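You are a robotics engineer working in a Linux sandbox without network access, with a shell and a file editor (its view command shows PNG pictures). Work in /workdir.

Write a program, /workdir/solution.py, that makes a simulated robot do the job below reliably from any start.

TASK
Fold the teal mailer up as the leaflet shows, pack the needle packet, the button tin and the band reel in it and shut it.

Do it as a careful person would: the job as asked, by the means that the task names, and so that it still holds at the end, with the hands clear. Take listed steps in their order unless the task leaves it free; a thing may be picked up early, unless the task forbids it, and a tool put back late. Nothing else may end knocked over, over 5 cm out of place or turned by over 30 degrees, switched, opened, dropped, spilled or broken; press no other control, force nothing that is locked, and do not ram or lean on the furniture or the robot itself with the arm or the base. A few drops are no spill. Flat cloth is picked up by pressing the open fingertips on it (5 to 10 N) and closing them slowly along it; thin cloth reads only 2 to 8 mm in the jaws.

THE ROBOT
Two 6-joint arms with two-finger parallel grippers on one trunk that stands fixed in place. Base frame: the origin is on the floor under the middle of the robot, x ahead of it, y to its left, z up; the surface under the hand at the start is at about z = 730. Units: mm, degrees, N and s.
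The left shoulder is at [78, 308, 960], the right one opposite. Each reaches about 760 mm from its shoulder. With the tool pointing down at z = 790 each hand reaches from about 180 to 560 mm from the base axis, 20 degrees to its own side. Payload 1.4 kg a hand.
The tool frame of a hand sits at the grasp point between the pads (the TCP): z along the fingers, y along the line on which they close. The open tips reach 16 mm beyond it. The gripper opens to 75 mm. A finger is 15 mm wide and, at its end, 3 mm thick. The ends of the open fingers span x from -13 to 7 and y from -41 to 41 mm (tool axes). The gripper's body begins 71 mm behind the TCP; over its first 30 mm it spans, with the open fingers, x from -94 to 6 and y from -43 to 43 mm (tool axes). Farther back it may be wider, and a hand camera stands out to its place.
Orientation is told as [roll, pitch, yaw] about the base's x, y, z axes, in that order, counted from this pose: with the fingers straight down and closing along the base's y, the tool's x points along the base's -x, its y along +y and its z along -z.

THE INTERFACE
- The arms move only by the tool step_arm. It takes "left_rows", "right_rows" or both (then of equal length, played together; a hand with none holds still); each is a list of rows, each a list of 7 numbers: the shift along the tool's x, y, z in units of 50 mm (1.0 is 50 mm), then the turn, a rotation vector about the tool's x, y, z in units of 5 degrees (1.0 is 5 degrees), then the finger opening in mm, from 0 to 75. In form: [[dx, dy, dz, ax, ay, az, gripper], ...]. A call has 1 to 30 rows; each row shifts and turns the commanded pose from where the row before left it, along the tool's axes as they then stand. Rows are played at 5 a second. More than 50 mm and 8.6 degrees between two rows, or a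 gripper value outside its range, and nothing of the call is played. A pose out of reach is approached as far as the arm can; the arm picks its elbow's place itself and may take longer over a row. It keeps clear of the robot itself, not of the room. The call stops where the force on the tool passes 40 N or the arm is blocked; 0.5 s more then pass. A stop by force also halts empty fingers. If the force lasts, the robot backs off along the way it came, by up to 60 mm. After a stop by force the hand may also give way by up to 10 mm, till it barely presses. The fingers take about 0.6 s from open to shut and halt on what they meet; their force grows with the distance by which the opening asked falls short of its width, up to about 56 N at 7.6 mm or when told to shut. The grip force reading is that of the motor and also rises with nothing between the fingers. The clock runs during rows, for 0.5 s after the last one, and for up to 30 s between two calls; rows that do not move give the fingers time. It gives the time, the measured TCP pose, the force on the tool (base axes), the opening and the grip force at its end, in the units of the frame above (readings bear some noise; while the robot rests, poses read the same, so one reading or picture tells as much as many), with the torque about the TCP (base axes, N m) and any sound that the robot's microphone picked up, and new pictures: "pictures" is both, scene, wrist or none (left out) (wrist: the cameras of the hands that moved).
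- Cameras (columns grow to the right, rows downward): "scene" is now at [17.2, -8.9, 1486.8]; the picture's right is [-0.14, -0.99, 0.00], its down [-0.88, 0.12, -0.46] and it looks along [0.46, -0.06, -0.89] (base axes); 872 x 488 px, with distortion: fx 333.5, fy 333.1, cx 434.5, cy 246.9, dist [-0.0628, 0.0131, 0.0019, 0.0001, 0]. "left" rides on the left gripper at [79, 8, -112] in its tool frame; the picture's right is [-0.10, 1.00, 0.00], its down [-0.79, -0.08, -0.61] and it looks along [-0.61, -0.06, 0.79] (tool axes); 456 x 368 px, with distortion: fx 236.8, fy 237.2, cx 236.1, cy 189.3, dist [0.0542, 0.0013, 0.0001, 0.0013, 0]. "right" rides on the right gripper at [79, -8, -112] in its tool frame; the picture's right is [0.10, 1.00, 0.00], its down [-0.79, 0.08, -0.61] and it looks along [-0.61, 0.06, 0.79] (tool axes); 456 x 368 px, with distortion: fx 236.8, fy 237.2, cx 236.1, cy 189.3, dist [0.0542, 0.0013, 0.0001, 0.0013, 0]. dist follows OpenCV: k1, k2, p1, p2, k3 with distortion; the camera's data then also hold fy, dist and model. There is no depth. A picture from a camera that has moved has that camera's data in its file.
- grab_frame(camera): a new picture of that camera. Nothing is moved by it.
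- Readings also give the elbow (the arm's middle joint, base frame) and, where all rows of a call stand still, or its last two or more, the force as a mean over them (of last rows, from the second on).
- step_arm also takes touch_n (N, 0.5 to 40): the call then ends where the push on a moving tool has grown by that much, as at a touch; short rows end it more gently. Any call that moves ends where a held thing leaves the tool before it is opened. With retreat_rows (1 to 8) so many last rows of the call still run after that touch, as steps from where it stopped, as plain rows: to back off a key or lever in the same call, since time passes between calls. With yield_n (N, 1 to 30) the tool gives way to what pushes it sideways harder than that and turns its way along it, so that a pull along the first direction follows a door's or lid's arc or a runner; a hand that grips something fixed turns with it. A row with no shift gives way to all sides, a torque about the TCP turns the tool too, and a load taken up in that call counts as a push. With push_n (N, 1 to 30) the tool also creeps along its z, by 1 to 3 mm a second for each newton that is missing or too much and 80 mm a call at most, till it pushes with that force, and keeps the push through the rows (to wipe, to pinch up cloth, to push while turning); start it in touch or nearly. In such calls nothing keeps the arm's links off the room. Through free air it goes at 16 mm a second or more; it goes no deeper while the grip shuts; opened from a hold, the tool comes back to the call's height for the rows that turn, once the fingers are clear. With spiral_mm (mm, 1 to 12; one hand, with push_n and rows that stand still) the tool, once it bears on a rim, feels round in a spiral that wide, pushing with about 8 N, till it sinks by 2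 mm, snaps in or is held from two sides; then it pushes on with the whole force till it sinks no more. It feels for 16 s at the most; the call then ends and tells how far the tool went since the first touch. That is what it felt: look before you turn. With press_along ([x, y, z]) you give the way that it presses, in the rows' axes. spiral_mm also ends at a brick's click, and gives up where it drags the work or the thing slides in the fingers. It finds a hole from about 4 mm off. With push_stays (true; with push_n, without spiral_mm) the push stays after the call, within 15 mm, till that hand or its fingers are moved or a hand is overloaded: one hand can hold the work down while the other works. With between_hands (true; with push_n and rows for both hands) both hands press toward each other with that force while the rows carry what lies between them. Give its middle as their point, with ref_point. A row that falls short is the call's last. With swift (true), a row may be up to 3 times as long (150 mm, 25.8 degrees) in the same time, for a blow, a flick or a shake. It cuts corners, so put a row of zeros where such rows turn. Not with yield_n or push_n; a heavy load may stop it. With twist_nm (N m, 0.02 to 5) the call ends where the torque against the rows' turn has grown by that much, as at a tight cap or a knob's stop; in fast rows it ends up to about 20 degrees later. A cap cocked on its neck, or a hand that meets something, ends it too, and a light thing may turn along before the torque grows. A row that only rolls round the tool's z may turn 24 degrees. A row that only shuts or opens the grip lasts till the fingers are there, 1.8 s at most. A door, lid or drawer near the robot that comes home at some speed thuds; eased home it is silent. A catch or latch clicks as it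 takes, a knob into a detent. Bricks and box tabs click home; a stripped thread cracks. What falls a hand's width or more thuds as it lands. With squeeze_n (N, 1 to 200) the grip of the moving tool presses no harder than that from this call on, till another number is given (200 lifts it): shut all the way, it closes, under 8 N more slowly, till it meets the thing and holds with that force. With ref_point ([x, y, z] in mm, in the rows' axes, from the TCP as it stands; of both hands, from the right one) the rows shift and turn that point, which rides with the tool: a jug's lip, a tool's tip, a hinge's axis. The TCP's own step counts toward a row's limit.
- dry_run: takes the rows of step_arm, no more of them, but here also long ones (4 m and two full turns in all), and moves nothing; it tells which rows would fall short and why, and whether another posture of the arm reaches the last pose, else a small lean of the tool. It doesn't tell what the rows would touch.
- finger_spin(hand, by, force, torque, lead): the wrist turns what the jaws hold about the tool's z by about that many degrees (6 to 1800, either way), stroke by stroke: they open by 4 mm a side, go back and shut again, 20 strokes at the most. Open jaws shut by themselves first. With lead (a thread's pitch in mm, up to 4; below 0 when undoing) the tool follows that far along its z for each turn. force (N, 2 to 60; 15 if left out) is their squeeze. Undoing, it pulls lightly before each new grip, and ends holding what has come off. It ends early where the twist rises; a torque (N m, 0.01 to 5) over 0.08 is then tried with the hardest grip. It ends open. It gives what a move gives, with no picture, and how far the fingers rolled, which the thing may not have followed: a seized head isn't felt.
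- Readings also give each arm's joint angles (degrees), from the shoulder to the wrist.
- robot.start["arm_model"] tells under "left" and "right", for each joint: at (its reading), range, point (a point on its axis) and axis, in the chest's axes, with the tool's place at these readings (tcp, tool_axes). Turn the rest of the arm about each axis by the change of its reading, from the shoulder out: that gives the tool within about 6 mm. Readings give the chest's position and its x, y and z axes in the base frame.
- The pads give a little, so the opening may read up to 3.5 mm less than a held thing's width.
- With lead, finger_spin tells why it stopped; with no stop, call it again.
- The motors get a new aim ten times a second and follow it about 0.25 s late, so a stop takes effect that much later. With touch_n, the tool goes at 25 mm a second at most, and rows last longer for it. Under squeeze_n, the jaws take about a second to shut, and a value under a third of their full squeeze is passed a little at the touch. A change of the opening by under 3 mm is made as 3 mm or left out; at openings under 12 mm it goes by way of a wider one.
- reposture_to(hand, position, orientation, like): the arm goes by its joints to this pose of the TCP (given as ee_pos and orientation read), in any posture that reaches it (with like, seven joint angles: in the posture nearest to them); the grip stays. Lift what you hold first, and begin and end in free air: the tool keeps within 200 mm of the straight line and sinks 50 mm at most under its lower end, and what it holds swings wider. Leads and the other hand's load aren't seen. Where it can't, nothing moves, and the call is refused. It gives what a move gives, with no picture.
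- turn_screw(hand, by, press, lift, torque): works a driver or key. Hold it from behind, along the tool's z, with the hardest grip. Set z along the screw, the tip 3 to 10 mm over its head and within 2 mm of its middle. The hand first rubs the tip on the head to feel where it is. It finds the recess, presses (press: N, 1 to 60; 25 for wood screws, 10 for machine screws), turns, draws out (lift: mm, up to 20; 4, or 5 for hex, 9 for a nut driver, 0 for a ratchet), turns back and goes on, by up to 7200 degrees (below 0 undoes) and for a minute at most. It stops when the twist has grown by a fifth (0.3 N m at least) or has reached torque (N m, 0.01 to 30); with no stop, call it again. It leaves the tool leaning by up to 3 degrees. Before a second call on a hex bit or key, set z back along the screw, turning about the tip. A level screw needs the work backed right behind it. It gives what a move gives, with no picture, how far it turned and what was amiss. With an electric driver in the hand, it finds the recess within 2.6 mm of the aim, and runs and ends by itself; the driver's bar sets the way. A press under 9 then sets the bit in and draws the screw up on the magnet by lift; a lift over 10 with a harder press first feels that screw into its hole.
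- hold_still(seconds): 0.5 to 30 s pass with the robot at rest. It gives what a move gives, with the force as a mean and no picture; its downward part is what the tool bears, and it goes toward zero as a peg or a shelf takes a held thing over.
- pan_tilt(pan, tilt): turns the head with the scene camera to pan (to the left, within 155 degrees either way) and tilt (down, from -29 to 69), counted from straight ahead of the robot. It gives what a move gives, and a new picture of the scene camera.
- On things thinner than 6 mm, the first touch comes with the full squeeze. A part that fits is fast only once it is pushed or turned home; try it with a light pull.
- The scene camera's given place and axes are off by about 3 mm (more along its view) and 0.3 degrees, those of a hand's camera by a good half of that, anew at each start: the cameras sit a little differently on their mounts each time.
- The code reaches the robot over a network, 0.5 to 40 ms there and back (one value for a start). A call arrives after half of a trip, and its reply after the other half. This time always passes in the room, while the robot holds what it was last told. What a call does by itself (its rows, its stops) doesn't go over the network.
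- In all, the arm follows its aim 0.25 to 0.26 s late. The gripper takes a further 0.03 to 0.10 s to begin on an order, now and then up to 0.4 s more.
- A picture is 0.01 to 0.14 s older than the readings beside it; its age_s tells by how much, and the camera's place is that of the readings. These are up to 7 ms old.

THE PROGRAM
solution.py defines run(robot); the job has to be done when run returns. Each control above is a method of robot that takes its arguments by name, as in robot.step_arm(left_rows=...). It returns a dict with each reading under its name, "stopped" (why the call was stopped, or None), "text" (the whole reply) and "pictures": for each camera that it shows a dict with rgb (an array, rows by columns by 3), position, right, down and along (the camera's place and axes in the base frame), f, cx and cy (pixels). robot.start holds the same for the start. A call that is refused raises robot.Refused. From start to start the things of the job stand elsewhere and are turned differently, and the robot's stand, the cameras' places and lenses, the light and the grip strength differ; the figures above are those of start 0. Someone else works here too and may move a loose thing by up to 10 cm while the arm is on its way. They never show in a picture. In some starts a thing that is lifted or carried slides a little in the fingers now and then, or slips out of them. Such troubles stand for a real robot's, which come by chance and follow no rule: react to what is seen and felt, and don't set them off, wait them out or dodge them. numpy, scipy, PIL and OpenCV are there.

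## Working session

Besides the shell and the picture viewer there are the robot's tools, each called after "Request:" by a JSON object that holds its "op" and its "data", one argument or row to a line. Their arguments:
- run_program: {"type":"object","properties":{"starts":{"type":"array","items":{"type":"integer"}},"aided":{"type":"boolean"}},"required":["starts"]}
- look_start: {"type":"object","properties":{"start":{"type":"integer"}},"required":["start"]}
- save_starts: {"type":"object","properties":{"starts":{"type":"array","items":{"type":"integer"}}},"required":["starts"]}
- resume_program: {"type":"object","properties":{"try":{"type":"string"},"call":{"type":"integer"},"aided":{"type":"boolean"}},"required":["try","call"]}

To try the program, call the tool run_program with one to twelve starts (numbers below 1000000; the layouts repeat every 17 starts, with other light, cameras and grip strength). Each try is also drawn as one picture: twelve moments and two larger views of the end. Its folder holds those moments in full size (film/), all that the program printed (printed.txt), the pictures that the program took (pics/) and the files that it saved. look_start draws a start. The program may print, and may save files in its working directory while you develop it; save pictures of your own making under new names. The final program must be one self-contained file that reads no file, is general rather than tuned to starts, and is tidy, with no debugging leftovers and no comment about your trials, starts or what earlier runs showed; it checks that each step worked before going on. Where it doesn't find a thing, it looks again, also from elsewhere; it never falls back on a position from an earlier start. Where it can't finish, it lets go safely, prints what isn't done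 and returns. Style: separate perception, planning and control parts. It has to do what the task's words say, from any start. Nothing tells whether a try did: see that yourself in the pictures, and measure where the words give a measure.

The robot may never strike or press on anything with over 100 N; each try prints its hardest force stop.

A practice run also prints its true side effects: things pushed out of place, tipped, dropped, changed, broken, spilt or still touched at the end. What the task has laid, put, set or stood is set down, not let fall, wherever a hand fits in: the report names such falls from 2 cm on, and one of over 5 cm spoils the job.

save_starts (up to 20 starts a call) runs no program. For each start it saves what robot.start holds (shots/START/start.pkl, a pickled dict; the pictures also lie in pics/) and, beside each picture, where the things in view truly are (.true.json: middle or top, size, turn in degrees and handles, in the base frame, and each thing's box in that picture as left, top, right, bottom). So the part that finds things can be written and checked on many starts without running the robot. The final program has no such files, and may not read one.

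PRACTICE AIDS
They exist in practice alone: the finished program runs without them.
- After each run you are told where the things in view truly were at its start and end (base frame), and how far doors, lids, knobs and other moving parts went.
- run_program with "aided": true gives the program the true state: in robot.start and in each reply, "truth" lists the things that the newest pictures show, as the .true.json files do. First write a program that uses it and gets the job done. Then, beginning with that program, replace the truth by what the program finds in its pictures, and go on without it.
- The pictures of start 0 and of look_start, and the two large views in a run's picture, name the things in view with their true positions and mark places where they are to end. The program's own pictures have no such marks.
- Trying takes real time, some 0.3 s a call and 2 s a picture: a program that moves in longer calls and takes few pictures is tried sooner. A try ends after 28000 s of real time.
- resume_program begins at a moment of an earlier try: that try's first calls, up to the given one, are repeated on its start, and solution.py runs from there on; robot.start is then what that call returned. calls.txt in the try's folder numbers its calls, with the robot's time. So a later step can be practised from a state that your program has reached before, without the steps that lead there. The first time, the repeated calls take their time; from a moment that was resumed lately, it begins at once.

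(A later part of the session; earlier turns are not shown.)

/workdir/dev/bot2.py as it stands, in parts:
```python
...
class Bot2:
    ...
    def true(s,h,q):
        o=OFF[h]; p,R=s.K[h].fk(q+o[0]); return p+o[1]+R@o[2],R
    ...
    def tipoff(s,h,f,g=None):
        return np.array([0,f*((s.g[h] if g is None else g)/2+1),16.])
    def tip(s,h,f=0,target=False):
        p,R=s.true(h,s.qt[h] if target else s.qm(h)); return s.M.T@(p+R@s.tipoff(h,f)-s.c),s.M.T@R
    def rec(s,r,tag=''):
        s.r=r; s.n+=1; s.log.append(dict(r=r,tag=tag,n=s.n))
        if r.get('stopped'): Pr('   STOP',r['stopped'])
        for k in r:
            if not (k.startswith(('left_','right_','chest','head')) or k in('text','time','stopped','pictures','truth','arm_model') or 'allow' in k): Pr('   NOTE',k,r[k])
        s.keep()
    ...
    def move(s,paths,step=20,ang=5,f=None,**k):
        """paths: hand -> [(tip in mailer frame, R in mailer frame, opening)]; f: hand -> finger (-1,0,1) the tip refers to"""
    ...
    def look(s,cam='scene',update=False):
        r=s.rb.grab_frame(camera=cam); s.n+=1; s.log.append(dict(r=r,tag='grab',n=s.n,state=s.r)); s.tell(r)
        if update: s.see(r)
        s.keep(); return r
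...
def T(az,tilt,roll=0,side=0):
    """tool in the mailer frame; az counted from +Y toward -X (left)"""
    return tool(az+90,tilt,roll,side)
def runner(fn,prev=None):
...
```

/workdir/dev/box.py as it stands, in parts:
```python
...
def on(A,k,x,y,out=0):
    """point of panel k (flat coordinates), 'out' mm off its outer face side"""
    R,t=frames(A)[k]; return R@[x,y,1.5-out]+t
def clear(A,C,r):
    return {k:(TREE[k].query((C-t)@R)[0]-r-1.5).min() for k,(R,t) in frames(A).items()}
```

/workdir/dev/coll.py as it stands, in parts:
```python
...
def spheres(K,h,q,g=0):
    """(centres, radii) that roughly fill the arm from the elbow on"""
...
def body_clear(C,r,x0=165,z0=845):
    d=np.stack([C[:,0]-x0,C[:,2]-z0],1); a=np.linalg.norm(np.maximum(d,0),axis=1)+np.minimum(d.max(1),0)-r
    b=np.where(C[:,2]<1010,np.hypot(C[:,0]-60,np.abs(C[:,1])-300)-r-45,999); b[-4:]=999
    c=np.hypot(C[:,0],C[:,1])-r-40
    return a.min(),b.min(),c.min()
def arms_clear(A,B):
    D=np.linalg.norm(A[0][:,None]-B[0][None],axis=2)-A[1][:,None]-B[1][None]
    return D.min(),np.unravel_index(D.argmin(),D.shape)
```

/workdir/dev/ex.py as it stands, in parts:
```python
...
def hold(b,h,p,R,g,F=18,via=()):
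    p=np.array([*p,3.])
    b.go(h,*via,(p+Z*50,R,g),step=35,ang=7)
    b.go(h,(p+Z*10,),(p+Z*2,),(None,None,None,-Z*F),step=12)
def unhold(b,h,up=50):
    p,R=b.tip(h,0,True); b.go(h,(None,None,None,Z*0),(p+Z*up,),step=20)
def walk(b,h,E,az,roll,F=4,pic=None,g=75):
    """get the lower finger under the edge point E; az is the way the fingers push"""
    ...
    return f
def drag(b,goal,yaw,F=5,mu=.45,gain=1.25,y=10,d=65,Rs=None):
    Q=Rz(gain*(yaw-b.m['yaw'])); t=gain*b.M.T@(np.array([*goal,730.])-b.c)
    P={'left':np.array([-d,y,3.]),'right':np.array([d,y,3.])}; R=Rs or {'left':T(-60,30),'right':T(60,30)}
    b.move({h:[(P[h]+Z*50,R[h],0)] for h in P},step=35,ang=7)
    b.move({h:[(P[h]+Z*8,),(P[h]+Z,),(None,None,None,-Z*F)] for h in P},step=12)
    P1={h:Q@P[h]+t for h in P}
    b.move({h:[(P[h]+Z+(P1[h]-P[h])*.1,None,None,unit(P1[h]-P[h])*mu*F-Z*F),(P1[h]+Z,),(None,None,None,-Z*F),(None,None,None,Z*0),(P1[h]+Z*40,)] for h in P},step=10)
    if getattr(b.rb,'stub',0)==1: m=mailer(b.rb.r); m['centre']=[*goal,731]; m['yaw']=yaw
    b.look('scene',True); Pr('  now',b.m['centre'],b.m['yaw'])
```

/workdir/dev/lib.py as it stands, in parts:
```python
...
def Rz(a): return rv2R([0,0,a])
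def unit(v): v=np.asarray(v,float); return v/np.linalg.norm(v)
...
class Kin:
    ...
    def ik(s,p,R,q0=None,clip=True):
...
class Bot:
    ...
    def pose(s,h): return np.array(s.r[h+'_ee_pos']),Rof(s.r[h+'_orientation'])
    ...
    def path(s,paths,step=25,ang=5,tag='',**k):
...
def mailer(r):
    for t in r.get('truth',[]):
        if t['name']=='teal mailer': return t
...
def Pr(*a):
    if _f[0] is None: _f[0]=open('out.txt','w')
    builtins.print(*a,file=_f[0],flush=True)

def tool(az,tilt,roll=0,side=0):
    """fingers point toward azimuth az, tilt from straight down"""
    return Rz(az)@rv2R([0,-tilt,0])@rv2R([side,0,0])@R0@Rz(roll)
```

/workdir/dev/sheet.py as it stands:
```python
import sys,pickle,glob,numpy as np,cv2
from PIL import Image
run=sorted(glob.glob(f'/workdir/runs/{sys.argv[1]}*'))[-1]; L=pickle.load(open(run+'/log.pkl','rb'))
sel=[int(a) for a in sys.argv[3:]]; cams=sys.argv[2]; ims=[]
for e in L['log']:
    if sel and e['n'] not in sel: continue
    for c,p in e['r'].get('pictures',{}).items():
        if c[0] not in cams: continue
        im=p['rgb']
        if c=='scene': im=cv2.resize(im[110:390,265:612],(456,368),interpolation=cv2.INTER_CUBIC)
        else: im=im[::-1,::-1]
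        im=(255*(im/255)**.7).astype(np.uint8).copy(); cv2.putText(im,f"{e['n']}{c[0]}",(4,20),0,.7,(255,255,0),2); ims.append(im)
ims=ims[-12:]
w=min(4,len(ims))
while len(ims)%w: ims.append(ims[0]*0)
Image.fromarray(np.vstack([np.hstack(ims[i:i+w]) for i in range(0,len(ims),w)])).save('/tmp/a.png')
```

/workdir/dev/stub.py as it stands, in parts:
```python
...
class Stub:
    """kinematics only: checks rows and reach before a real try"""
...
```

Request:
{"op": "run_program", "data": {
  "starts": [14],
  "aided": true
}}

```text
start 14: the program ran to its end; ended at 70 s after 28 calls; force stops 0; side effects: parcel left inner is still touched; picture: runs/022_start14/film.png
truly, at the start (base frame, mm): teal mailer middle [373.0, -12.0, 731.0], turned -94.0 degrees; needle packet middle [395.0, -305.0, 738.0], turned -67.0 degrees; teal mailer inside top [377.0, -13.0, 733.0], turned -94.0 degrees; button tin middle [302.0, 300.0, 738.0], turned -44.0 degrees; band reel middle [483.0, -226.0, 738.0], turned -127.0 degrees; teal mailer left front ear middle [298.0, 108.0, 731.0], turned to -0.0 degrees (shut 90.0, open 0.0); teal mailer left outer wall middle [382.0, 112.0, 731.0], turned to -0.0 degrees (shut 90.0, open 0.0); teal mailer front wall middle [288.0, -6.0, 731.0], turned to 0.0 degrees (shut 90.0, open 0.0); teal mailer left wall top middle [385.0, 147.0, 731.0], turned to 0.0 degrees (shut 90.0, open 0.0); teal mailer left inner wall middle [388.0, 181.0, 731.0], turned to 0.0 degrees (shut 90.0, open 0.0); teal mailer left back ear middle [465.0, 95.0, 731.0], turned to 0.0 degrees (shut 90.0, open 0.0); teal mailer back wall middle [458.0, -19.0, 731.0], turned to -0.0 degrees (shut 90.0, open 0.0); teal mailer right front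 ear middle [280.0, -119.0, 731.0], turned to -0.0 degrees (shut 90.0, open 0.0); teal mailer right outer wall middle [363.0, -137.0, 731.0], turned to -0.0 degrees (shut 90.0, open 0.0); teal mailer left lid wing middle [550.0, 79.0, 731.0], turned to 0.0 degrees (shut 90.0, open 0.0); teal mailer lid middle [542.0, -26.0, 731.0], turned to -0.0 degrees (shut 90.0, open 0.0)
truly, at the end (base frame, mm): teal mailer middle [347.0, -3.0, 732.0], turned -93.0 degrees; needle packet middle [395.0, -305.0, 738.0], turned -67.0 degrees; teal mailer inside top [351.0, -3.0, 733.0], turned -93.0 degrees; button tin middle [302.0, 300.0, 738.0], turned -44.0 degrees; band reel middle [483.0, -226.0, 738.0], turned -127.0 degrees; teal mailer left inner wall middle [358.0, 191.0, 731.0], turned to 0.8 degrees (shut 90.0, open 0.0); teal mailer left wall top middle [356.0, 157.0, 731.0], turned to -0.7 degrees (shut 90.0, open 0.0); teal mailer left outer wall middle [354.0, 122.0, 732.0], turned to -0.0 degrees (shut 90.0, open 0.0); teal mailer left front ear middle [269.0, 116.0, 732.0], turned to 0.0 degrees (shut 90.0, open 0.0); teal mailer left back ear middle [437.0, 106.0, 732.0], turned to 0.0 degrees (shut 90.0, open 0.0); teal mailer right inner wall middle [336.0, -196.0, 732.0], turned to -0.0 degrees (shut 90.0, open 0.0); teal mailer right wall top middle [338.0, -162.0, 732.0], turned to -0.0 degrees (shut 90.0, open 0.0); teal mailer right outer wall middle [340.0, -127.0, 732.0], turned to 0.0 degrees (shut 90.0, open 0.0); teal mailer right back ear middle [424.0, -121.0, 732.0], turned to 0.0 degrees (shut 90.0, open 0.0); teal mailer left lid wing middle [522.0, 93.0, 733.0], turned to 1.4 degrees (shut 90.0, open 0.0); teal mailer front wall middle [262.0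, 2.0, 732.0], turned to 0.1 degrees (shut 90.0, open 0.0)
truly, parts that move: teal mailer left front ear turns from 90 (shut) to 0 (open) degrees: -0 at the start, -0 to -0 on the way, 0 at the end; teal mailer left outer wall turns from 90 (shut) to 0 (open) degrees: -0 at the start, -0 to 0.1 on the way, -0 at the end; teal mailer front wall turns from 90 (shut) to 0 (open) degrees: 0 at the start, 0 to 0.1 on the way, 0.1 at the end; teal mailer left wall top turns from 90 (shut) to 0 (open) degrees: 0 at the start, -0.7 to 0 on the way, -0.7 at the end; teal mailer left inner wall turns from 90 (shut) to 0 (open) degrees: 0 at the start, 0 to 0.8 on the way, 0.8 at the end; teal mailer left back ear turns from 90 (shut) to 0 (open) degrees: 0 at the start, 0 to 0 on the way, 0 at the end; teal mailer back wall turns from 90 (shut) to 0 (open) degrees: -0 at the start, -0 to 13.9 on the way, 1 at the end; teal mailer right front ear turns from 90 (shut) to 0 (open) degrees: -0 at the start, -0 to -0 on the way, 0 at the end
```

```bash
cd /workdir; cat runs/022_start14/out.txt; python3 dev/sheet.py 022 s && echo ok
```

```text
#1 l tip [-66.4   8.4  51. ] err [-1.4 -1.6 -2. ] F [ 0.4  0.1 -1. ] o 0.0
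#1 r tip [68.1  7.8 51.6] err [ 3.1 -2.2 -1.4] F [-0.4  0.  -0.6] o 0.0
#2 l tip [-66.8   7.7   5. ] err [-1.8 -2.3  1. ] F [ 1.2  0.8 -8.1] o 0.0
#2 r tip [66.7  7.8  3.6] err [ 1.7 -2.2 -0.4] F [-1.7  0.9 -9.3] o 0.0
#3 l tip [-77.9 -43.1  42.5] err [-0.6  1.  -0.5] F [-0.9 -1.   3.7] o 0.0
#3 r tip [ 54.4 -32.2  43.6] err [2.1 0.6 0.6] F [ 0.7 -0.9  3.2] o 0.0
      [ -8.1 -27.6   2. ] 1.0 tilt 0 
  now [346.0, -2.0, 732.0] -93.0
#5 r tip [170.1 178.9 100. ] err [ 0.1 -1.1  0. ] F [-0.1 -0.1  1.3] o 75.0
#6 l tip [-14.8  -8.1  53.3] err [ 0.2 -0.1  0.3] F [ 0.4 -0.3 -0.5] o 60.3
#7 l tip [-19.5 -12.4   3.2] err [-4.5 -4.4 -1.8] F [  1.9   0.2 -23. ] o 60.3
#8 r tip [145.  182.6  42.6] err [-1.5  2.6  2.6] F [ 0.1 -0.2 -3.4] o 75.0
#9 r tip [145.9 179.5  -0.8] err [ 1.4 -0.5 -0.8] F [ 0.  -0.3 -1.3] o 75.0
#10 r tip [133.7 177.9  -1. ] err [-1.8 -2.1 -1. ] F [-3.5 -0.   0.2] o 75.0
#11 r tip [133.5 178.7   6.9] err [-2.  -1.3 -0.1] F [-3.8  0.5 -0.2] o 75.0
      [0. 0. 1.] 0.0 tilt 0 B=1 rw=5
#12 r tip [132.3 179.7   6.8] err [-3.2 -0.3 -0.2] F [-3.  -0.4  1.9] o 75.0
      [0. 0. 1.] 0.0 tilt 0 B=2 rw=6
#13 r tip [131.7 178.9   3.7] err [ 5.2 -1.1 -3.3] F [-2.6 -0.1  1.1] o 75.0
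      [0. 0. 1.] 0.0 tilt 0 B=2 rw=5
#14 r tip [130.4 176.7  21.2] err [10.4  1.9 -8.7] F [-1.  -0.6  2.3] o 72.1
      [0. 0. 1.] 0.0 tilt 0 B=6 Lid=3 rw=10
#15 r tip [125.  163.7  60.3] err [ 7.2  4.9 -7.8] F [-0.9 -1.2  1.5] o 63.6
      [0. 0. 1.] 0.0 tilt 0 B=14 Lid=8 rw=32
#16 r tip [115.5 119.9 106.5] err [ 0.5 -0.4  0.1] F [-0.6  0.4 -0.9] o 53.8
      [-0.1  1.   1. ] 0.0 tilt 0 B=1 rw=14
#17 r tip [111.3  78.8 124.1] err [0.9 0.3 1. ] F [-1.1  0.6 -1.2] o 43.7
      [-0.1  1.   1. ] 0.0 tilt 0 B=1
#18 l tip [-14.   -8.4  35.4] err [ 1.  -0.4  0.4] F [-0.8 -0.2  1.1] o 60.3
#19 l tip [-170.9   -0.6   49. ] err [-0.9 -0.6 -1. ] F [-1.1 -0.3  3.2] o 60.3
#20 l tip [-172.7    0.5   52.4] err [-0.7  0.5 -0.6] F [-1.2 -0.4  3.5] o 72.4
#21 l tip [-176.2   -2.1    4.1] err [-4.2 -2.1 -0.9] F [  2.3   0.4 -23.5] o 72.4
#22 r tip [108.3  13.5 119.5] err [ 0.3 -0.   0.8] F [-1.7  1.3 -2. ] o 39.8
      [-0.1  1.   2. ] 0.0 tilt 0 lw=1
#23 r tip [109.5 -41.6  81.1] err [ 1.5 -1.9 -1.6] F [-1.1  1.  -0.6] o 39.8
      [-0.1  1.   2. ] 0.0 tilt 0 
#24 r tip [109.8 -45.8  75.7] err [ 1.8 -2.  -2.1] F [-1.9  1.6 -1.8] o 39.8
      [-0.1  1.   2. ] 0.0 tilt 0 
#26 r tip [110.9  76.5 121.3] err [ 0.6 -2.  -1.7] F [ 0.6 -0.4  1.2] o 42.7
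      [0.9 1.1 2. ] 0.0 tilt 0 B=1 rw=14
#27 r tip [190.   75.6 129.9] err [ 0.  -0.4 -0.1] F [ 1.4 -0.6  2.7] o 59.6
      [0.9 1.1 2. ] 0.0 tilt 0 lw=1
      [0.9 1.1 2. ] 0.0 tilt 0 lw=1
ok
```

```bash
cd /workdir; python3 - <<'E'
s=open('/workdir/dev/ex.py').read()
s=s[:s.index('def drag')]+'''def stub(b): return getattr(b.rb,'stub',0)==1
def drag(b,goal,yaw,F=4,mu=.5,gain=1.1,y=10,d=65,Rs=None):
    da=yaw-b.m['yaw']; Q=Rz(gain*da); t=gain*b.M.T@(np.array([*goal,730.])-b.c); u=Rz(-90-b.m['yaw']-da/2)@X; c=np.array([0,y,3.])
    P={'left':c-u*d,'right':c+u*d}; R=Rs or {'left':b.M.T@tool(-45,30),'right':b.M.T@tool(45,30)}
    b.move({h:[(P[h]+Z*50,R[h],0)] for h in P},step=35,ang=7)
    b.move({h:[(P[h]+Z*8,),(P[h]+Z,),(None,None,None,-Z*F)] for h in P},step=12)
    P1={h:Q@P[h]+t for h in P}; n=int(max(np.linalg.norm(P1[h]-P[h]) for h in P)/10)+1
    Fh={h:unit(P1[h]-P[h])*mu*(F+2) for h in P}
    b.move({h:[(None,None,None,Fh[h]-Z*F)]+[(Rz(gain*da*i/n)@P[h]+t*i/n+Z,) for i in range(1,n+1)] for h in P},step=30)
    for i in range(2):
        for h in P:
            e=(P1[h]-b.tip(h)[0])*[1,1,0]; Fh[h]=Fh[h]+e*.2
        b.move({h:[(None,None,None,Fh[h]-Z*F)] for h in P})
    b.move({h:[(None,None,None,-Z*F),(None,None,None,Z*0),(P1[h]+Z*40,)] for h in P},step=20)
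    if stub(b): m=mailer(b.rb.r); m['centre']=[*goal,731]; m['yaw']=yaw
    b.look('scene',True); Pr('  now',b.m['centre'],b.m['yaw'])
'''
open('/workdir/dev/ex.py','w').write(s)
E
cat > solution.py <<'E'
import sys; sys.path.insert(0,'/workdir/dev')
from ex import *
def main(b):
    b.A={}
    drag(b,(335,20),-115,y=30)
    b.go('right',([160,100,120],T(50,20,20),75),([110,230,100],T(70,15,70),75),step=35,ang=7)
    hold(b,'left',(-10,5),T(-85,35),70,22)
    f=walk(b,'right',(76.5,234),90,90,F=3.5,pic='wrist')
    go=lambda *W,**k: b.go('right',*W,f=f,**k)
    def P(a): return on({'B':a},'B',np.interp(a,[0,16,60,90],[66,60,55,50]),230,np.interp(a,[0,16,60,90],[3,6,5,2]))
    def R(a): return T(np.interp(a,[0,45,140],[90,80,75]),np.interp(a,[0,15,45,90],[45,55,58,55]),90-a*.9)
    def sweep(seq): go(*[(P(a),R(a),np.interp(a,[0,45,90],[75,60,40]),Z*0) for a in seq],step=25,ang=12,pic='both',A=lambda u:{'B':np.interp(u,[0,1],[seq[0],seq[-1]])}); b.A={'B':seq[-1]}
    for seq in ((4,8,12,16),(20,25,30,35),(40,45,50,55,60),(65,70,75,80)): sweep(seq)
    unhold(b,'left',30); b.go('left',([-170,0,50],T(-88,38)))
    hold(b,'left',(-172,0),T(-88,38),72,20)
    for seq in ((90,100,110),(120,130,140),(143,)): sweep(seq)
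    b.rec(b.rb.hold_still(seconds=15))
    sweep((130,120,110,100,90,80)); go(([120,86,180],None,60),pic='both'); b.look()
run=runner(main)
E
python3 dev/stub.py 14
```

```text
  now [335, 20, 731] -115
   near before 19 5 {'r:Tk': (4, 4)}
   near before 20 4 {'r:Tk': (2, 3), 'l:B': (2, 3), 'l:Lid': (-9, 3), 'l:Tk': (-17, 3), 'l:lw': (-1, 3)}
   near before 21 17 {'l:B': (2, 14), 'l:Lid': (-9, 0), 'l:Tk': (-17, 0), 'l:lw': (-1, 14), 'r:Tk': (2, 16)}
   near before 22 9 {'l:Lid': (8, 0), 'l:Tk': (-4, 0), 'r:Tk': (2, 8)}
   near before 23 1 {'r:Tk': (2, 0)}
   joint before 23 left 6 8.0
   near before 24 19 {'r:Tk': (2, 18)}
   joint before 24 left 6 8.0
   near before 25 6 {'l:lw': (7, 0), 'r:Tk': (4, 5)}
   near before 26 6 {'r:Tk': (7, 0)}
   tight before 26 [  1.9 146.8  71.5 191.1] [5 5 5 0] 6
   tight before 27 [ -5.1 105.4  63.5 195.1] [0 0 0 0] 1
   near before 29 12 {'r:Tk': (-7, 0), 'l:lw': (7, 9)}
   tight before 29 [  8.6 147.3  82.9 190.1] [0 0 0 6] 12
last #30 r tip [121.5  85.  181. ] err [ 1.5 -1.   1. ] F [ 0. -0.  0.] o 60.0
```

```bash
cd /workdir; cat > solution.py <<'E'
import sys; sys.path.insert(0,'/workdir/dev')
from ex import *
def main(b):
    b.A={}
    drag(b,(335,20),-115,y=30)
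    b.go('right',([160,100,120],T(50,20,20),75),([110,230,100],T(70,15,70),75),step=35,ang=7)
    hold(b,'left',(-10,5),T(-80,35),70,22)
    f=walk(b,'right',(76.5,234),90,90,F=3.5,pic='wrist')
    go=lambda *W,**k: b.go('right',*W,f=f,**k)
    def P(a): return on({'B':a},'B',np.interp(a,[0,16,60,90],[66,60,55,55]),np.interp(a,[90,140],[230,224]),np.interp(a,[0,16,60,90],[3,6,5,2]))
    def R(a): return T(np.interp(a,[0,45,140],[90,90,112]),np.interp(a,[0,15,45,90,140],[45,55,58,55,50]),90-a*.9)
    def sweep(seq): go(*[(P(a),R(a),np.interp(a,[0,45,90],[75,60,50]),Z*0) for a in seq],step=25,ang=12,pic='both',A=lambda u:{'B':np.interp(u,[0,1],[seq[0],seq[-1]])}); b.A={'B':seq[-1]}
    for seq in ((4,8,12,16),(20,25,30,35),(40,45,50,55)): sweep(seq)
    unhold(b,'left',30); b.go('left',([-172,0,50],T(-70,38)))
    hold(b,'left',(-178,0),T(-75,38),72,20)
    for seq in ((60,65,70,75,80),(90,100,110),(120,130,140),(143,)): sweep(seq)
    b.rec(b.rb.hold_still(seconds=15))
    sweep((130,120,110,100,90,80)); go(([150,86,190],None,60),pic='both'); b.look()
run=runner(main)
E
python3 dev/stub.py 14
```

```text
  now [335, 20, 731] -115
   near before 19 4 {'r:Tk': (5, 3)}
   near before 20 17 {'r:Tk': (5, 16)}
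   near before 21 9 {'r:Tk': (5, 8)}
   near before 22 1 {'r:Tk': (5, 0)}
   near before 23 19 {'r:Tk': (5, 18)}
   near before 24 5 {'r:Tk': (4, 0)}
   near before 26 6 {'l:lw': (4, 2)}
   tight before 27 [  4.4 131.4  89.6 196.9] [0 0 0 0] 1
   near before 29 12 {'l:lw': (3, 1), 'r:Lid': (7, 0), 'r:Tk': (0, 0)}
last #30 r tip [151.1  84.6 191.4] err [ 1.1 -1.4  1.4] F [ 0. -0.  0.] o 60.0
```

Request:
{"op": "run_program", "data": {
  "starts": [14],
  "aided": true
}}

```text
start 14: the program ran to its end; ended at 21 s after 10 calls; force stops 0; side effects: parcel is still touched; picture: runs/023_start14/film.png
truly, at the start (base frame, mm): teal mailer middle [373.0, -12.0, 731.0], turned -94.0 degrees; needle packet middle [395.0, -305.0, 738.0], turned -67.0 degrees; teal mailer inside top [377.0, -13.0, 733.0], turned -94.0 degrees; button tin middle [302.0, 300.0, 738.0], turned -44.0 degrees; band reel middle [483.0, -226.0, 738.0], turned -127.0 degrees; teal mailer left front ear middle [298.0, 108.0, 731.0], turned to -0.0 degrees (shut 90.0, open 0.0); teal mailer left outer wall middle [382.0, 112.0, 731.0], turned to -0.0 degrees (shut 90.0, open 0.0); teal mailer front wall middle [288.0, -6.0, 731.0], turned to 0.0 degrees (shut 90.0, open 0.0); teal mailer left wall top middle [385.0, 147.0, 731.0], turned to 0.0 degrees (shut 90.0, open 0.0); teal mailer left inner wall middle [388.0, 181.0, 731.0], turned to 0.0 degrees (shut 90.0, open 0.0); teal mailer left back ear middle [465.0, 95.0, 731.0], turned to 0.0 degrees (shut 90.0, open 0.0); teal mailer back wall middle [458.0, -19.0, 731.0], turned to -0.0 degrees (shut 90.0, open 0.0); teal mailer right front ear middle [280.0, -119.0, 731.0], turned to -0.0 degrees (shut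 90.0, open 0.0); teal mailer right outer wall middle [363.0, -137.0, 731.0], turned to -0.0 degrees (shut 90.0, open 0.0); teal mailer left lid wing middle [550.0, 79.0, 731.0], turned to 0.0 degrees (shut 90.0, open 0.0); teal mailer lid middle [542.0, -26.0, 731.0], turned to -0.0 degrees (shut 90.0, open 0.0)
truly, at the end (base frame, mm): teal mailer middle [349.0, 6.0, 731.0], turned -101.0 degrees; needle packet middle [395.0, -305.0, 738.0], turned -67.0 degrees; teal mailer inside top [353.0, 5.0, 733.0], turned -101.0 degrees; button tin middle [302.0, 300.0, 738.0], turned -44.0 degrees; band reel middle [483.0, -226.0, 738.0], turned -127.0 degrees; teal mailer back wall middle [433.0, -10.0, 731.0], turned to 0.0 degrees (shut 90.0, open 0.0); teal mailer front wall middle [265.0, 22.0, 732.0], turned to 0.1 degrees (shut 90.0, open 0.0); teal mailer left outer wall middle [372.0, 129.0, 732.0], turned to 0.1 degrees (shut 90.0, open 0.0); teal mailer left back ear middle [453.0, 102.0, 732.0], turned to 0.0 degrees (shut 90.0, open 0.0); teal mailer left front ear middle [287.0, 133.0, 732.0], turned to 0.0 degrees (shut 90.0, open 0.0); teal mailer right lid wing middle [496.0, -129.0, 732.0], turned to 0.1 degrees (shut 90.0, open 0.0); teal mailer left wall top middle [379.0, 163.0, 732.0], turned to -0.0 degrees (shut 90.0, open 0.0); teal mailer right outer wall middle [326.0, -117.0, 731.0], turned to 0.0 degrees (shut 90.0, open 0.0); teal mailer right back ear middle [411.0, -121.0, 732.0], turned to 0.0 degrees (shut 90.0, open 0.0); teal mailer right front ear middle [245.0, -90.0, 732.0], turned to 0.0 degrees (shut 90.0, open 0.0); teal mailer tuck flap middle [594.0, -40.0, 732.0], turned to -0.0 degrees (shut 90.0, open 0.0)
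truly, parts that move: teal mailer left front ear turns from 90 (shut) to 0 (open) degrees: -0 at the start, -0 to -0 on the way, 0 at the end; teal mailer left outer wall turns from 90 (shut) to 0 (open) degrees: -0 at the start, -0 to 0.1 on the way, 0.1 at the end; teal mailer front wall turns from 90 (shut) to 0 (open) degrees: 0 at the start, 0 to 0.1 on the way, 0.1 at the end; teal mailer left wall top turns from 90 (shut) to 0 (open) degrees: 0 at the start, 0 to 0 on the way, -0 at the end; teal mailer left inner wall turns from 90 (shut) to 0 (open) degrees: 0 at the start, 0 to 0 on the way, -0 at the end; teal mailer left back ear turns from 90 (shut) to 0 (open) degrees: 0 at the start, 0 to 0 on the way, 0 at the end; teal mailer back wall turns from 90 (shut) to 0 (open) degrees: -0 at the start, -0 to -0 on the way, 0 at the end; teal mailer right front ear turns from 90 (shut) to 0 (open) degrees: -0 at the start, -0 to -0 on the way, 0 at the end
```

```bash
cd /workdir; cat runs/023_start14/out.txt; python3 dev/sheet.py 023 s && echo ok
```

```text
#1 l tip [-63.1  12.1  51.7] err [-0.2 -1.6 -1.3] F [ 0.6  0.3 -1.6] o 0.0
#1 r tip [65.  44.3 53.3] err [ 2.1 -2.   0.3] F [-1.1  0.9 -2.5] o 0.0
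#2 l tip [-63.8  12.2   5.1] err [-0.9 -1.5  1.1] F [ 1.3  1.5 -8.5] o 0.0
#2 r tip [64.9 44.2  3.4] err [ 2.  -2.1 -0.6] F [-1.6  1.3 -8.5] o 0.0
#3 l tip [-84.8  -8.3   5.8] err [-0.1 -1.5  1.8] F [-2.  -1.7 -4. ] o 0.0
#3 r tip [ 45.2 -27.8   5. ] err [ 1.4 -1.5  1. ] F [-1.3 -2.  -5.2] o 0.0
#4 l tip [-85.3  -8.9   5.7] err [-0.6 -2.   1.7] F [-2.2 -1.7 -3.5] o 0.0
#4 r tip [ 44.9 -29.    5.2] err [ 1.  -2.7  1.2] F [-0.8 -2.2 -3.8] o 0.0
#5 l tip [-85.3  -8.8   5.7] err [-0.6 -1.9  1.7] F [-2.1 -1.2 -3.5] o 0.0
#5 r tip [ 44.8 -29.    5. ] err [ 0.9 -2.7  1. ] F [-0.9 -1.8 -3.5] o 0.0
#6 l tip [-83.7  -7.7  43.5] err [ 1.  -0.8  0.5] F [-1.1 -0.7  3.2] o 0.0
#6 r tip [ 44.  -26.1  43.6] err [0.2 0.2 0.6] F [ 1.4 -1.1  4. ] o 0.0
      [-16.3 -25.2   1. ] -7.0 tilt 0 
  now [349.0, 6.0, 731.0] -101.0
#8 r tip [109.2 230.5 101.3] err [-0.8  0.5  1.3] F [-0.2 -0.1  0.2] o 75.0
#9 l tip [-9.7  4.3 53.1] err [ 0.3 -0.7  0.1] F [ 0.1 -0.3 -0.1] o 70.0
#10 l tip [-14.1  -2.1   1.6] err [-4.1 -7.1 -3.4] F [  1.3   0.2 -23.7] o 70.0
^^^^^^^^^^^^^^
  File "/workdir/dev/bot2.py", line 100, in go
    def go(s,h,*W,f=0,**k): return s.move({h:list(W)},f={h:f},**k)
                                   ~~~~~~^^^^^^^^^^^^^^^^^^^^^^^^^
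  File "/workdir/dev/bot2.py", line 51, in move
    q=s.inv(h,pi,Ri,q); Q[h].append((q,gi,F0+(F1-F0)*i/n,Ri@s.tipoff(h,ff,gi)))
  File "/workdir/dev/bot2.py", line 26, in inv
    if e>1 or (q<K.rng[:,0]+2).any() or (q>K.rng[:,1]-2).any(): raise ValueError(f'unreachable {h} {p} {q} {e}')
                                                                ^^^^^^^^^^^^^^^^^^^^^^^^^^^^^^^^^^^^^^^^^^^^^^^^
ValueError: unreachable right [ 555.7 -130.   828.2] [12.8 86.7 -3.8 89.5 77.6 23.4] 5.009304154420784

ok
```

```bash
cd /workdir; python3 - <<'E'
s=open('/workdir/dev/ex.py').read()
s=s.replace("F=4,mu=.5,gain=1.1,y=10,d=65,Rs=None","F=6,mu=.45,gain=1.05,y=0,d=185,Rs=None").replace("u=Rz(-90-b.m['yaw']-da/2)@X","u=X").replace("tool(-45,30),'right':b.M.T@tool(45,30)","tool(-30,20),'right':b.M.T@tool(30,20)")
s=s.replace("    for i in range(2):\n","    for i in range(0):\n")
open('/workdir/dev/ex.py','w').write(s)
E
sed -i 's/drag(b,(335,20),-115,y=30)/drag(b,(340,20),-115)/; s/b.go(.right.,(\[160,100,120\]/b.go("right",([190,100,120]/' solution.py; python3 dev/stub.py 14 | grep -v near
```

```text
   tight before 3 [-22.6  70.9 195.8 254.7] [14 14 14  0] 15
   tight before 4 [-22.6  70.5 195.7 264.5] [0 8 8 0] 9
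  now [340, 20, 731] -115
   tight before 25 [  8.9 134.4  94.4 196.9] [0 0 0 0] 1
last #28 r tip [151.2  84.6 191.5] err [ 1.2 -1.4  1.5] F [ 0. -0.  0.] o 60.0
```

```bash
cd /workdir; sed -i "s/tool(-30,20),'right':b.M.T@tool(30,20)/tool(-30,20),'right':b.M.T@tool(85,15)/" dev/ex.py; python3 dev/stub.py 14 | grep -v near
```

```text
  now [340, 20, 731] -115
   tight before 25 [  8.9 134.4  94.4 196.9] [0 0 0 0] 1
last #28 r tip [151.2  84.6 191.5] err [ 1.2 -1.4  1.5] F [ 0. -0.  0.] o 60.0
```

Request:
{"op": "run_program", "data": {
  "starts": [14],
  "aided": true
}}

```text
start 14: the program ran to its end; ended at 25 s after 10 calls; force stops 0; side effects: parcel is still touched; picture: runs/024_start14/film.png
truly, at the start (base frame, mm): teal mailer middle [373.0, -12.0, 731.0], turned -94.0 degrees; needle packet middle [395.0, -305.0, 738.0], turned -67.0 degrees; teal mailer inside top [377.0, -13.0, 733.0], turned -94.0 degrees; button tin middle [302.0, 300.0, 738.0], turned -44.0 degrees; band reel middle [483.0, -226.0, 738.0], turned -127.0 degrees; teal mailer left front ear middle [298.0, 108.0, 731.0], turned to -0.0 degrees (shut 90.0, open 0.0); teal mailer left outer wall middle [382.0, 112.0, 731.0], turned to -0.0 degrees (shut 90.0, open 0.0); teal mailer front wall middle [288.0, -6.0, 731.0], turned to 0.0 degrees (shut 90.0, open 0.0); teal mailer left wall top middle [385.0, 147.0, 731.0], turned to 0.0 degrees (shut 90.0, open 0.0); teal mailer left inner wall middle [388.0, 181.0, 731.0], turned to 0.0 degrees (shut 90.0, open 0.0); teal mailer left back ear middle [465.0, 95.0, 731.0], turned to 0.0 degrees (shut 90.0, open 0.0); teal mailer back wall middle [458.0, -19.0, 731.0], turned to -0.0 degrees (shut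 90.0, open 0.0); teal mailer right front ear middle [280.0, -119.0, 731.0], turned to -0.0 degrees (shut 90.0, open 0.0); teal mailer right outer wall middle [363.0, -137.0, 731.0], turned to -0.0 degrees (shut 90.0, open 0.0); teal mailer left lid wing middle [550.0, 79.0, 731.0], turned to 0.0 degrees (shut 90.0, open 0.0); teal mailer lid middle [542.0, -26.0, 731.0], turned to -0.0 degrees (shut 90.0, open 0.0)
truly, at the end (base frame, mm): teal mailer middle [353.0, 12.0, 731.0], turned -112.0 degrees; needle packet middle [395.0, -305.0, 738.0], turned -67.0 degrees; teal mailer inside top [357.0, 10.0, 733.0], turned -112.0 degrees; button tin middle [302.0, 300.0, 738.0], turned -44.0 degrees; band reel middle [483.0, -226.0, 738.0], turned -127.0 degrees; teal mailer tuck flap middle [585.0, -81.0, 732.0], turned to 0.0 degrees (shut 90.0, open 0.0); teal mailer right lid wing middle [471.0, -149.0, 732.0], turned to 0.0 degrees (shut 90.0, open 0.0); teal mailer lid middle [510.0, -51.0, 732.0], turned to -0.0 degrees (shut 90.0, open 0.0); teal mailer back wall middle [433.0, -20.0, 731.0], turned to 0.0 degrees (shut 90.0, open 0.0); teal mailer front wall middle [274.0, 44.0, 732.0], turned to 0.1 degrees (shut 90.0, open 0.0); teal mailer left outer wall middle [400.0, 128.0, 731.0], turned to 0.0 degrees (shut 90.0, open 0.0); teal mailer left back ear middle [474.0, 86.0, 732.0], turned to 0.0 degrees (shut 90.0, open 0.0); teal mailer left front ear middle [317.0, 149.0, 732.0], turned to 0.0 degrees (shut 90.0, open 0.0); teal mailer right outer wall middle [307.0, -104.0, 732.0], turned to 0.2 degrees (shut 90.0, open 0.0); teal mailer left wall top middle [413.0, 160.0, 732.0], turned to -0.1 degrees (shut 90.0, open 0.0); teal mailer right back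 ear middle [389.0, -125.0, 732.0], turned to 0.0 degrees (shut 90.0, open 0.0)
truly, parts that move: teal mailer left front ear turns from 90 (shut) to 0 (open) degrees: -0 at the start, -0 to -0 on the way, 0 at the end; teal mailer left outer wall turns from 90 (shut) to 0 (open) degrees: -0 at the start, -0 to -0 on the way, 0 at the end; teal mailer front wall turns from 90 (shut) to 0 (open) degrees: 0 at the start, 0 to 0.1 on the way, 0.1 at the end; teal mailer left wall top turns from 90 (shut) to 0 (open) degrees: 0 at the start, -0.1 to 0 on the way, -0.1 at the end; teal mailer left inner wall turns from 90 (shut) to 0 (open) degrees: 0 at the start, 0 to 0.1 on the way, 0.1 at the end; teal mailer left back ear turns from 90 (shut) to 0 (open) degrees: 0 at the start, 0 to 0 on the way, 0 at the end; teal mailer back wall turns from 90 (shut) to 0 (open) degrees: -0 at the start, -0 to -0 on the way, 0 at the end; teal mailer right front ear turns from 90 (shut) to 0 (open) degrees: -0 at the start, -0 to -0 on the way, 0 at the end
```

```bash
cd /workdir; cat runs/024_start14/out.txt; python3 dev/sheet.py 024 s && echo ok
```

```text
#1 l tip [-185.6   -2.2   49.7] err [-0.6 -2.2 -3.3] F [ 0.1 -0.  -0.6] o 0.0
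#1 r tip [187.   -1.7  53.4] err [ 2.  -1.7  0.4] F [-0.4  0.1  0.2] o 0.0
#2 l tip [-185.8   -2.6    4.4] err [-0.8 -2.6  0.4] F [ 0.5  0.7 -9.3] o 0.0
#2 r tip [186.2  -1.9   2.9] err [ 1.2 -1.9 -1.1] F [-0.6  0.  -8.5] o 0.0
#3 l tip [-206.6   41.     4.6] err [-4.   8.5  0.6] F [-1.   1.8 -5.1] o 0.0
#3 r tip [ 142.9 -109.4    5.2] err [ 2.5 -3.   1.2] F [-1.2 -2.9 -5.2] o 0.0
#4 l tip [-205.7   32.3   42.1] err [-3.1 -0.2 -0.9] F [ 0.1 -1.1  4.4] o 0.0
#4 r tip [ 140.7 -105.7   42.9] err [ 0.3  0.6 -0.1] F [ 0.5 -0.2  4.3] o 0.0
      [-22.5 -21.6   2. ] -18.0 tilt 0 
  now [353.0, 12.0, 732.0] -112.0
#6 r tip [109.7 228.8 101.2] err [-0.3 -1.2  1.2] F [ 0.6 -0.3  1.8] o 75.0
#7 l tip [-9.2  3.8 53.1] err [ 0.8 -1.2  0.1] F [ 0.1 -0.2  0.1] o 70.0
#8 l tip [-12.1  -0.9   1.9] err [-2.1 -5.9 -3.1] F [  1.1   0.2 -23.5] o 70.0
#9 r tip [ 91.2 228.8  34.9] err [ 2.7 -5.2 -5.1] F [0.3 0.3 4.4] o 75.0
#10 r tip [ 87.9 232.1  -2.5] err [ 1.4 -1.9 -2.5] F [-0.9 -0.2 -5.6] o 75.0
^^^^^^^^^^^^^
  File "/workdir/dev/bot2.py", line 100, in go
    def go(s,h,*W,f=0,**k): return s.move({h:list(W)},f={h:f},**k)
                                   ~~~~~~^^^^^^^^^^^^^^^^^^^^^^^^^
  File "/workdir/dev/bot2.py", line 51, in move
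    q=s.inv(h,pi,Ri,q); Q[h].append((q,gi,F0+(F1-F0)*i/n,Ri@s.tipoff(h,ff,gi)))
  File "/workdir/dev/bot2.py", line 26, in inv
    if e>1 or (q<K.rng[:,0]+2).any() or (q>K.rng[:,1]-2).any(): raise ValueError(f'unreachable {h} {p} {q} {e}')
                                                                ^^^^^^^^^^^^^^^^^^^^^^^^^^^^^^^^^^^^^^^^^^^^^^^^
ValueError: unreachable right [ 549.2 -114.2  753.7] [14.3 79.5 28.1 67.2 78.2 30.3] 2.0481982073927916

ok
```

```bash
cd /workdir; cat > dev/scan.py <<'E'
from ex import *
import json,itertools
from stub import Stub
def mk(pose):
    st=pickle.load(open('/workdir/shots/14/start.pkl','rb')); st['truth']=json.load(open('/workdir/shots/14/pics/000_scene.true.json'))['things']
    b=Bot2(Stub(st)); b.M=Rz(pose[2]); b.c=np.array([*pose[:2],730.]); return b
FAR=np.ones(len(spheres(mk((0,0,0)).K['left'],'left',np.zeros(6))[1]),bool); FAR[[13,14,15,21,22,23]]=False
def solve(b,h,tip,R,g=0,f=0):
    Rw=b.M@R; p=b.c+b.M@np.array(tip,float)-Rw@b.tipoff(h,f,g); sy=300 if h=='left' else -300
    w=p+Rw@[-44,0,-167]; q0=np.array([np.degrees(np.arctan2(w[1]-sy,w[0]-60))*(-1 if h=='left' else 1),30,70,30,90,0.])
    return b.K[h].ik(p,Rw,q0,False)
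def margins(b,h,tip,R,g=0,f=0,A={},oth=None,skip=()):
    q,e=solve(b,h,tip,R,g,f); K=b.K[h]
    if e>1: return {'ik':-99}
    m={'j%d'%(i+1):v*1.5 for i,v in enumerate(np.minimum(q-K.rng[:,0],K.rng[:,1]-q))}; m['ext']=(q[2]-25)*1.
    C,r=spheres(K,h,q,g); a=body_clear(C,r); m.update(plat=a[0]-8,sh=a[1]-15,pole=a[2])
    if oth is not None: m['arm']=arms_clear((C,r),oth)[0]-4
    Cm=(C-b.c)@b.M; m['table']=(Cm[FAR,2]-r[FAR]).min()*1.5
    for k,v in box.clear(A,Cm[FAR],r[FAR]).items():
        if k not in skip: m[k]=v*1.5
    return m
def sph(b,h,tip,R,g=0,f=0): return spheres(b.K[h],h,solve(b,h,tip,R,g,f)[0],g)
def scan(b,h,cases,az,tilt,roll,n=6,**k):
    """cases: [(tip,A,opening,finger)]"""
    out=[]
    for a,t,r in itertools.product(az,tilt,roll):
        worst=(999,)
        for i,(tip,A,g,f) in enumerate(cases):
            m=margins(b,h,tip,T(a,t,r),g,f,A,**k); kk=min(m,key=m.get); worst=min(worst,(round(m[kk]),kk,i))
            if worst[0]<-15: break
        out.append((worst,(a,t,r)))
    out.sort(key=lambda x:-x[0][0]); print('; '.join(f'{o[1]} {o[0][0]} {o[0][1]}@{o[0][2]}' for o in out[:n]))
E
cd dev; cat > /tmp/s1.py <<'E'
from scan import *
b=mk((340,0,-120))
print(T(90,15,90)[2,1])
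for a in (90,120,143):
    A={'B':a}; print(a,end=': '); scan(b,'right',[(on(A,'B',55,228,2),A,60,-1)],range(60,150,15),range(25,75,10),range(-60,70,15))
E
PYTHONPATH=. python3 /tmp/s1.py
```

```text
Traceback (most recent call last):
  File "/tmp/s1.py", line 1, in <module>
    from scan import *
  File "/workdir/dev/scan.py", line 1, in <module>
    from ex import *
  File "/workdir/dev/ex.py", line 1, in <module>
    from bot2 import *
  File "/workdir/dev/bot2.py", line 1, in <module>
    from lib import *
  File "/workdir/dev/lib.py", line 1, in <module>
    import numpy as np, pickle, cv2, time
ModuleNotFoundError: No module named 'cv2'
```

```bash
cd /workdir/dev; python3 - < /tmp/s1.py
```

```text
0.25881904510252074
90: (135, 65, 30) 35 j5@0; (135, 65, 45) 35 j5@0; (135, 65, 60) 35 j5@0; (135, 55, 45) 34 Tk@0; (135, 55, 30) 33 Tk@0; (135, 55, 60) 33 Tk@0
120: (135, 55, 15) 45 Tk@0; (135, 45, 15) 44 Tk@0; (135, 45, 30) 44 Tk@0; (135, 55, 0) 44 Tk@0; (135, 55, 30) 44 Tk@0; (135, 35, 15) 41 Tk@0
143: (120, 35, 60) 40 plat@0; (120, 45, 60) 40 Tk@0; (105, 25, 60) 39 Tk@0; (105, 35, 60) 38 Tk@0; (135, 45, 60) 38 plat@0; (90, 25, 60) 37 Tk@0
```

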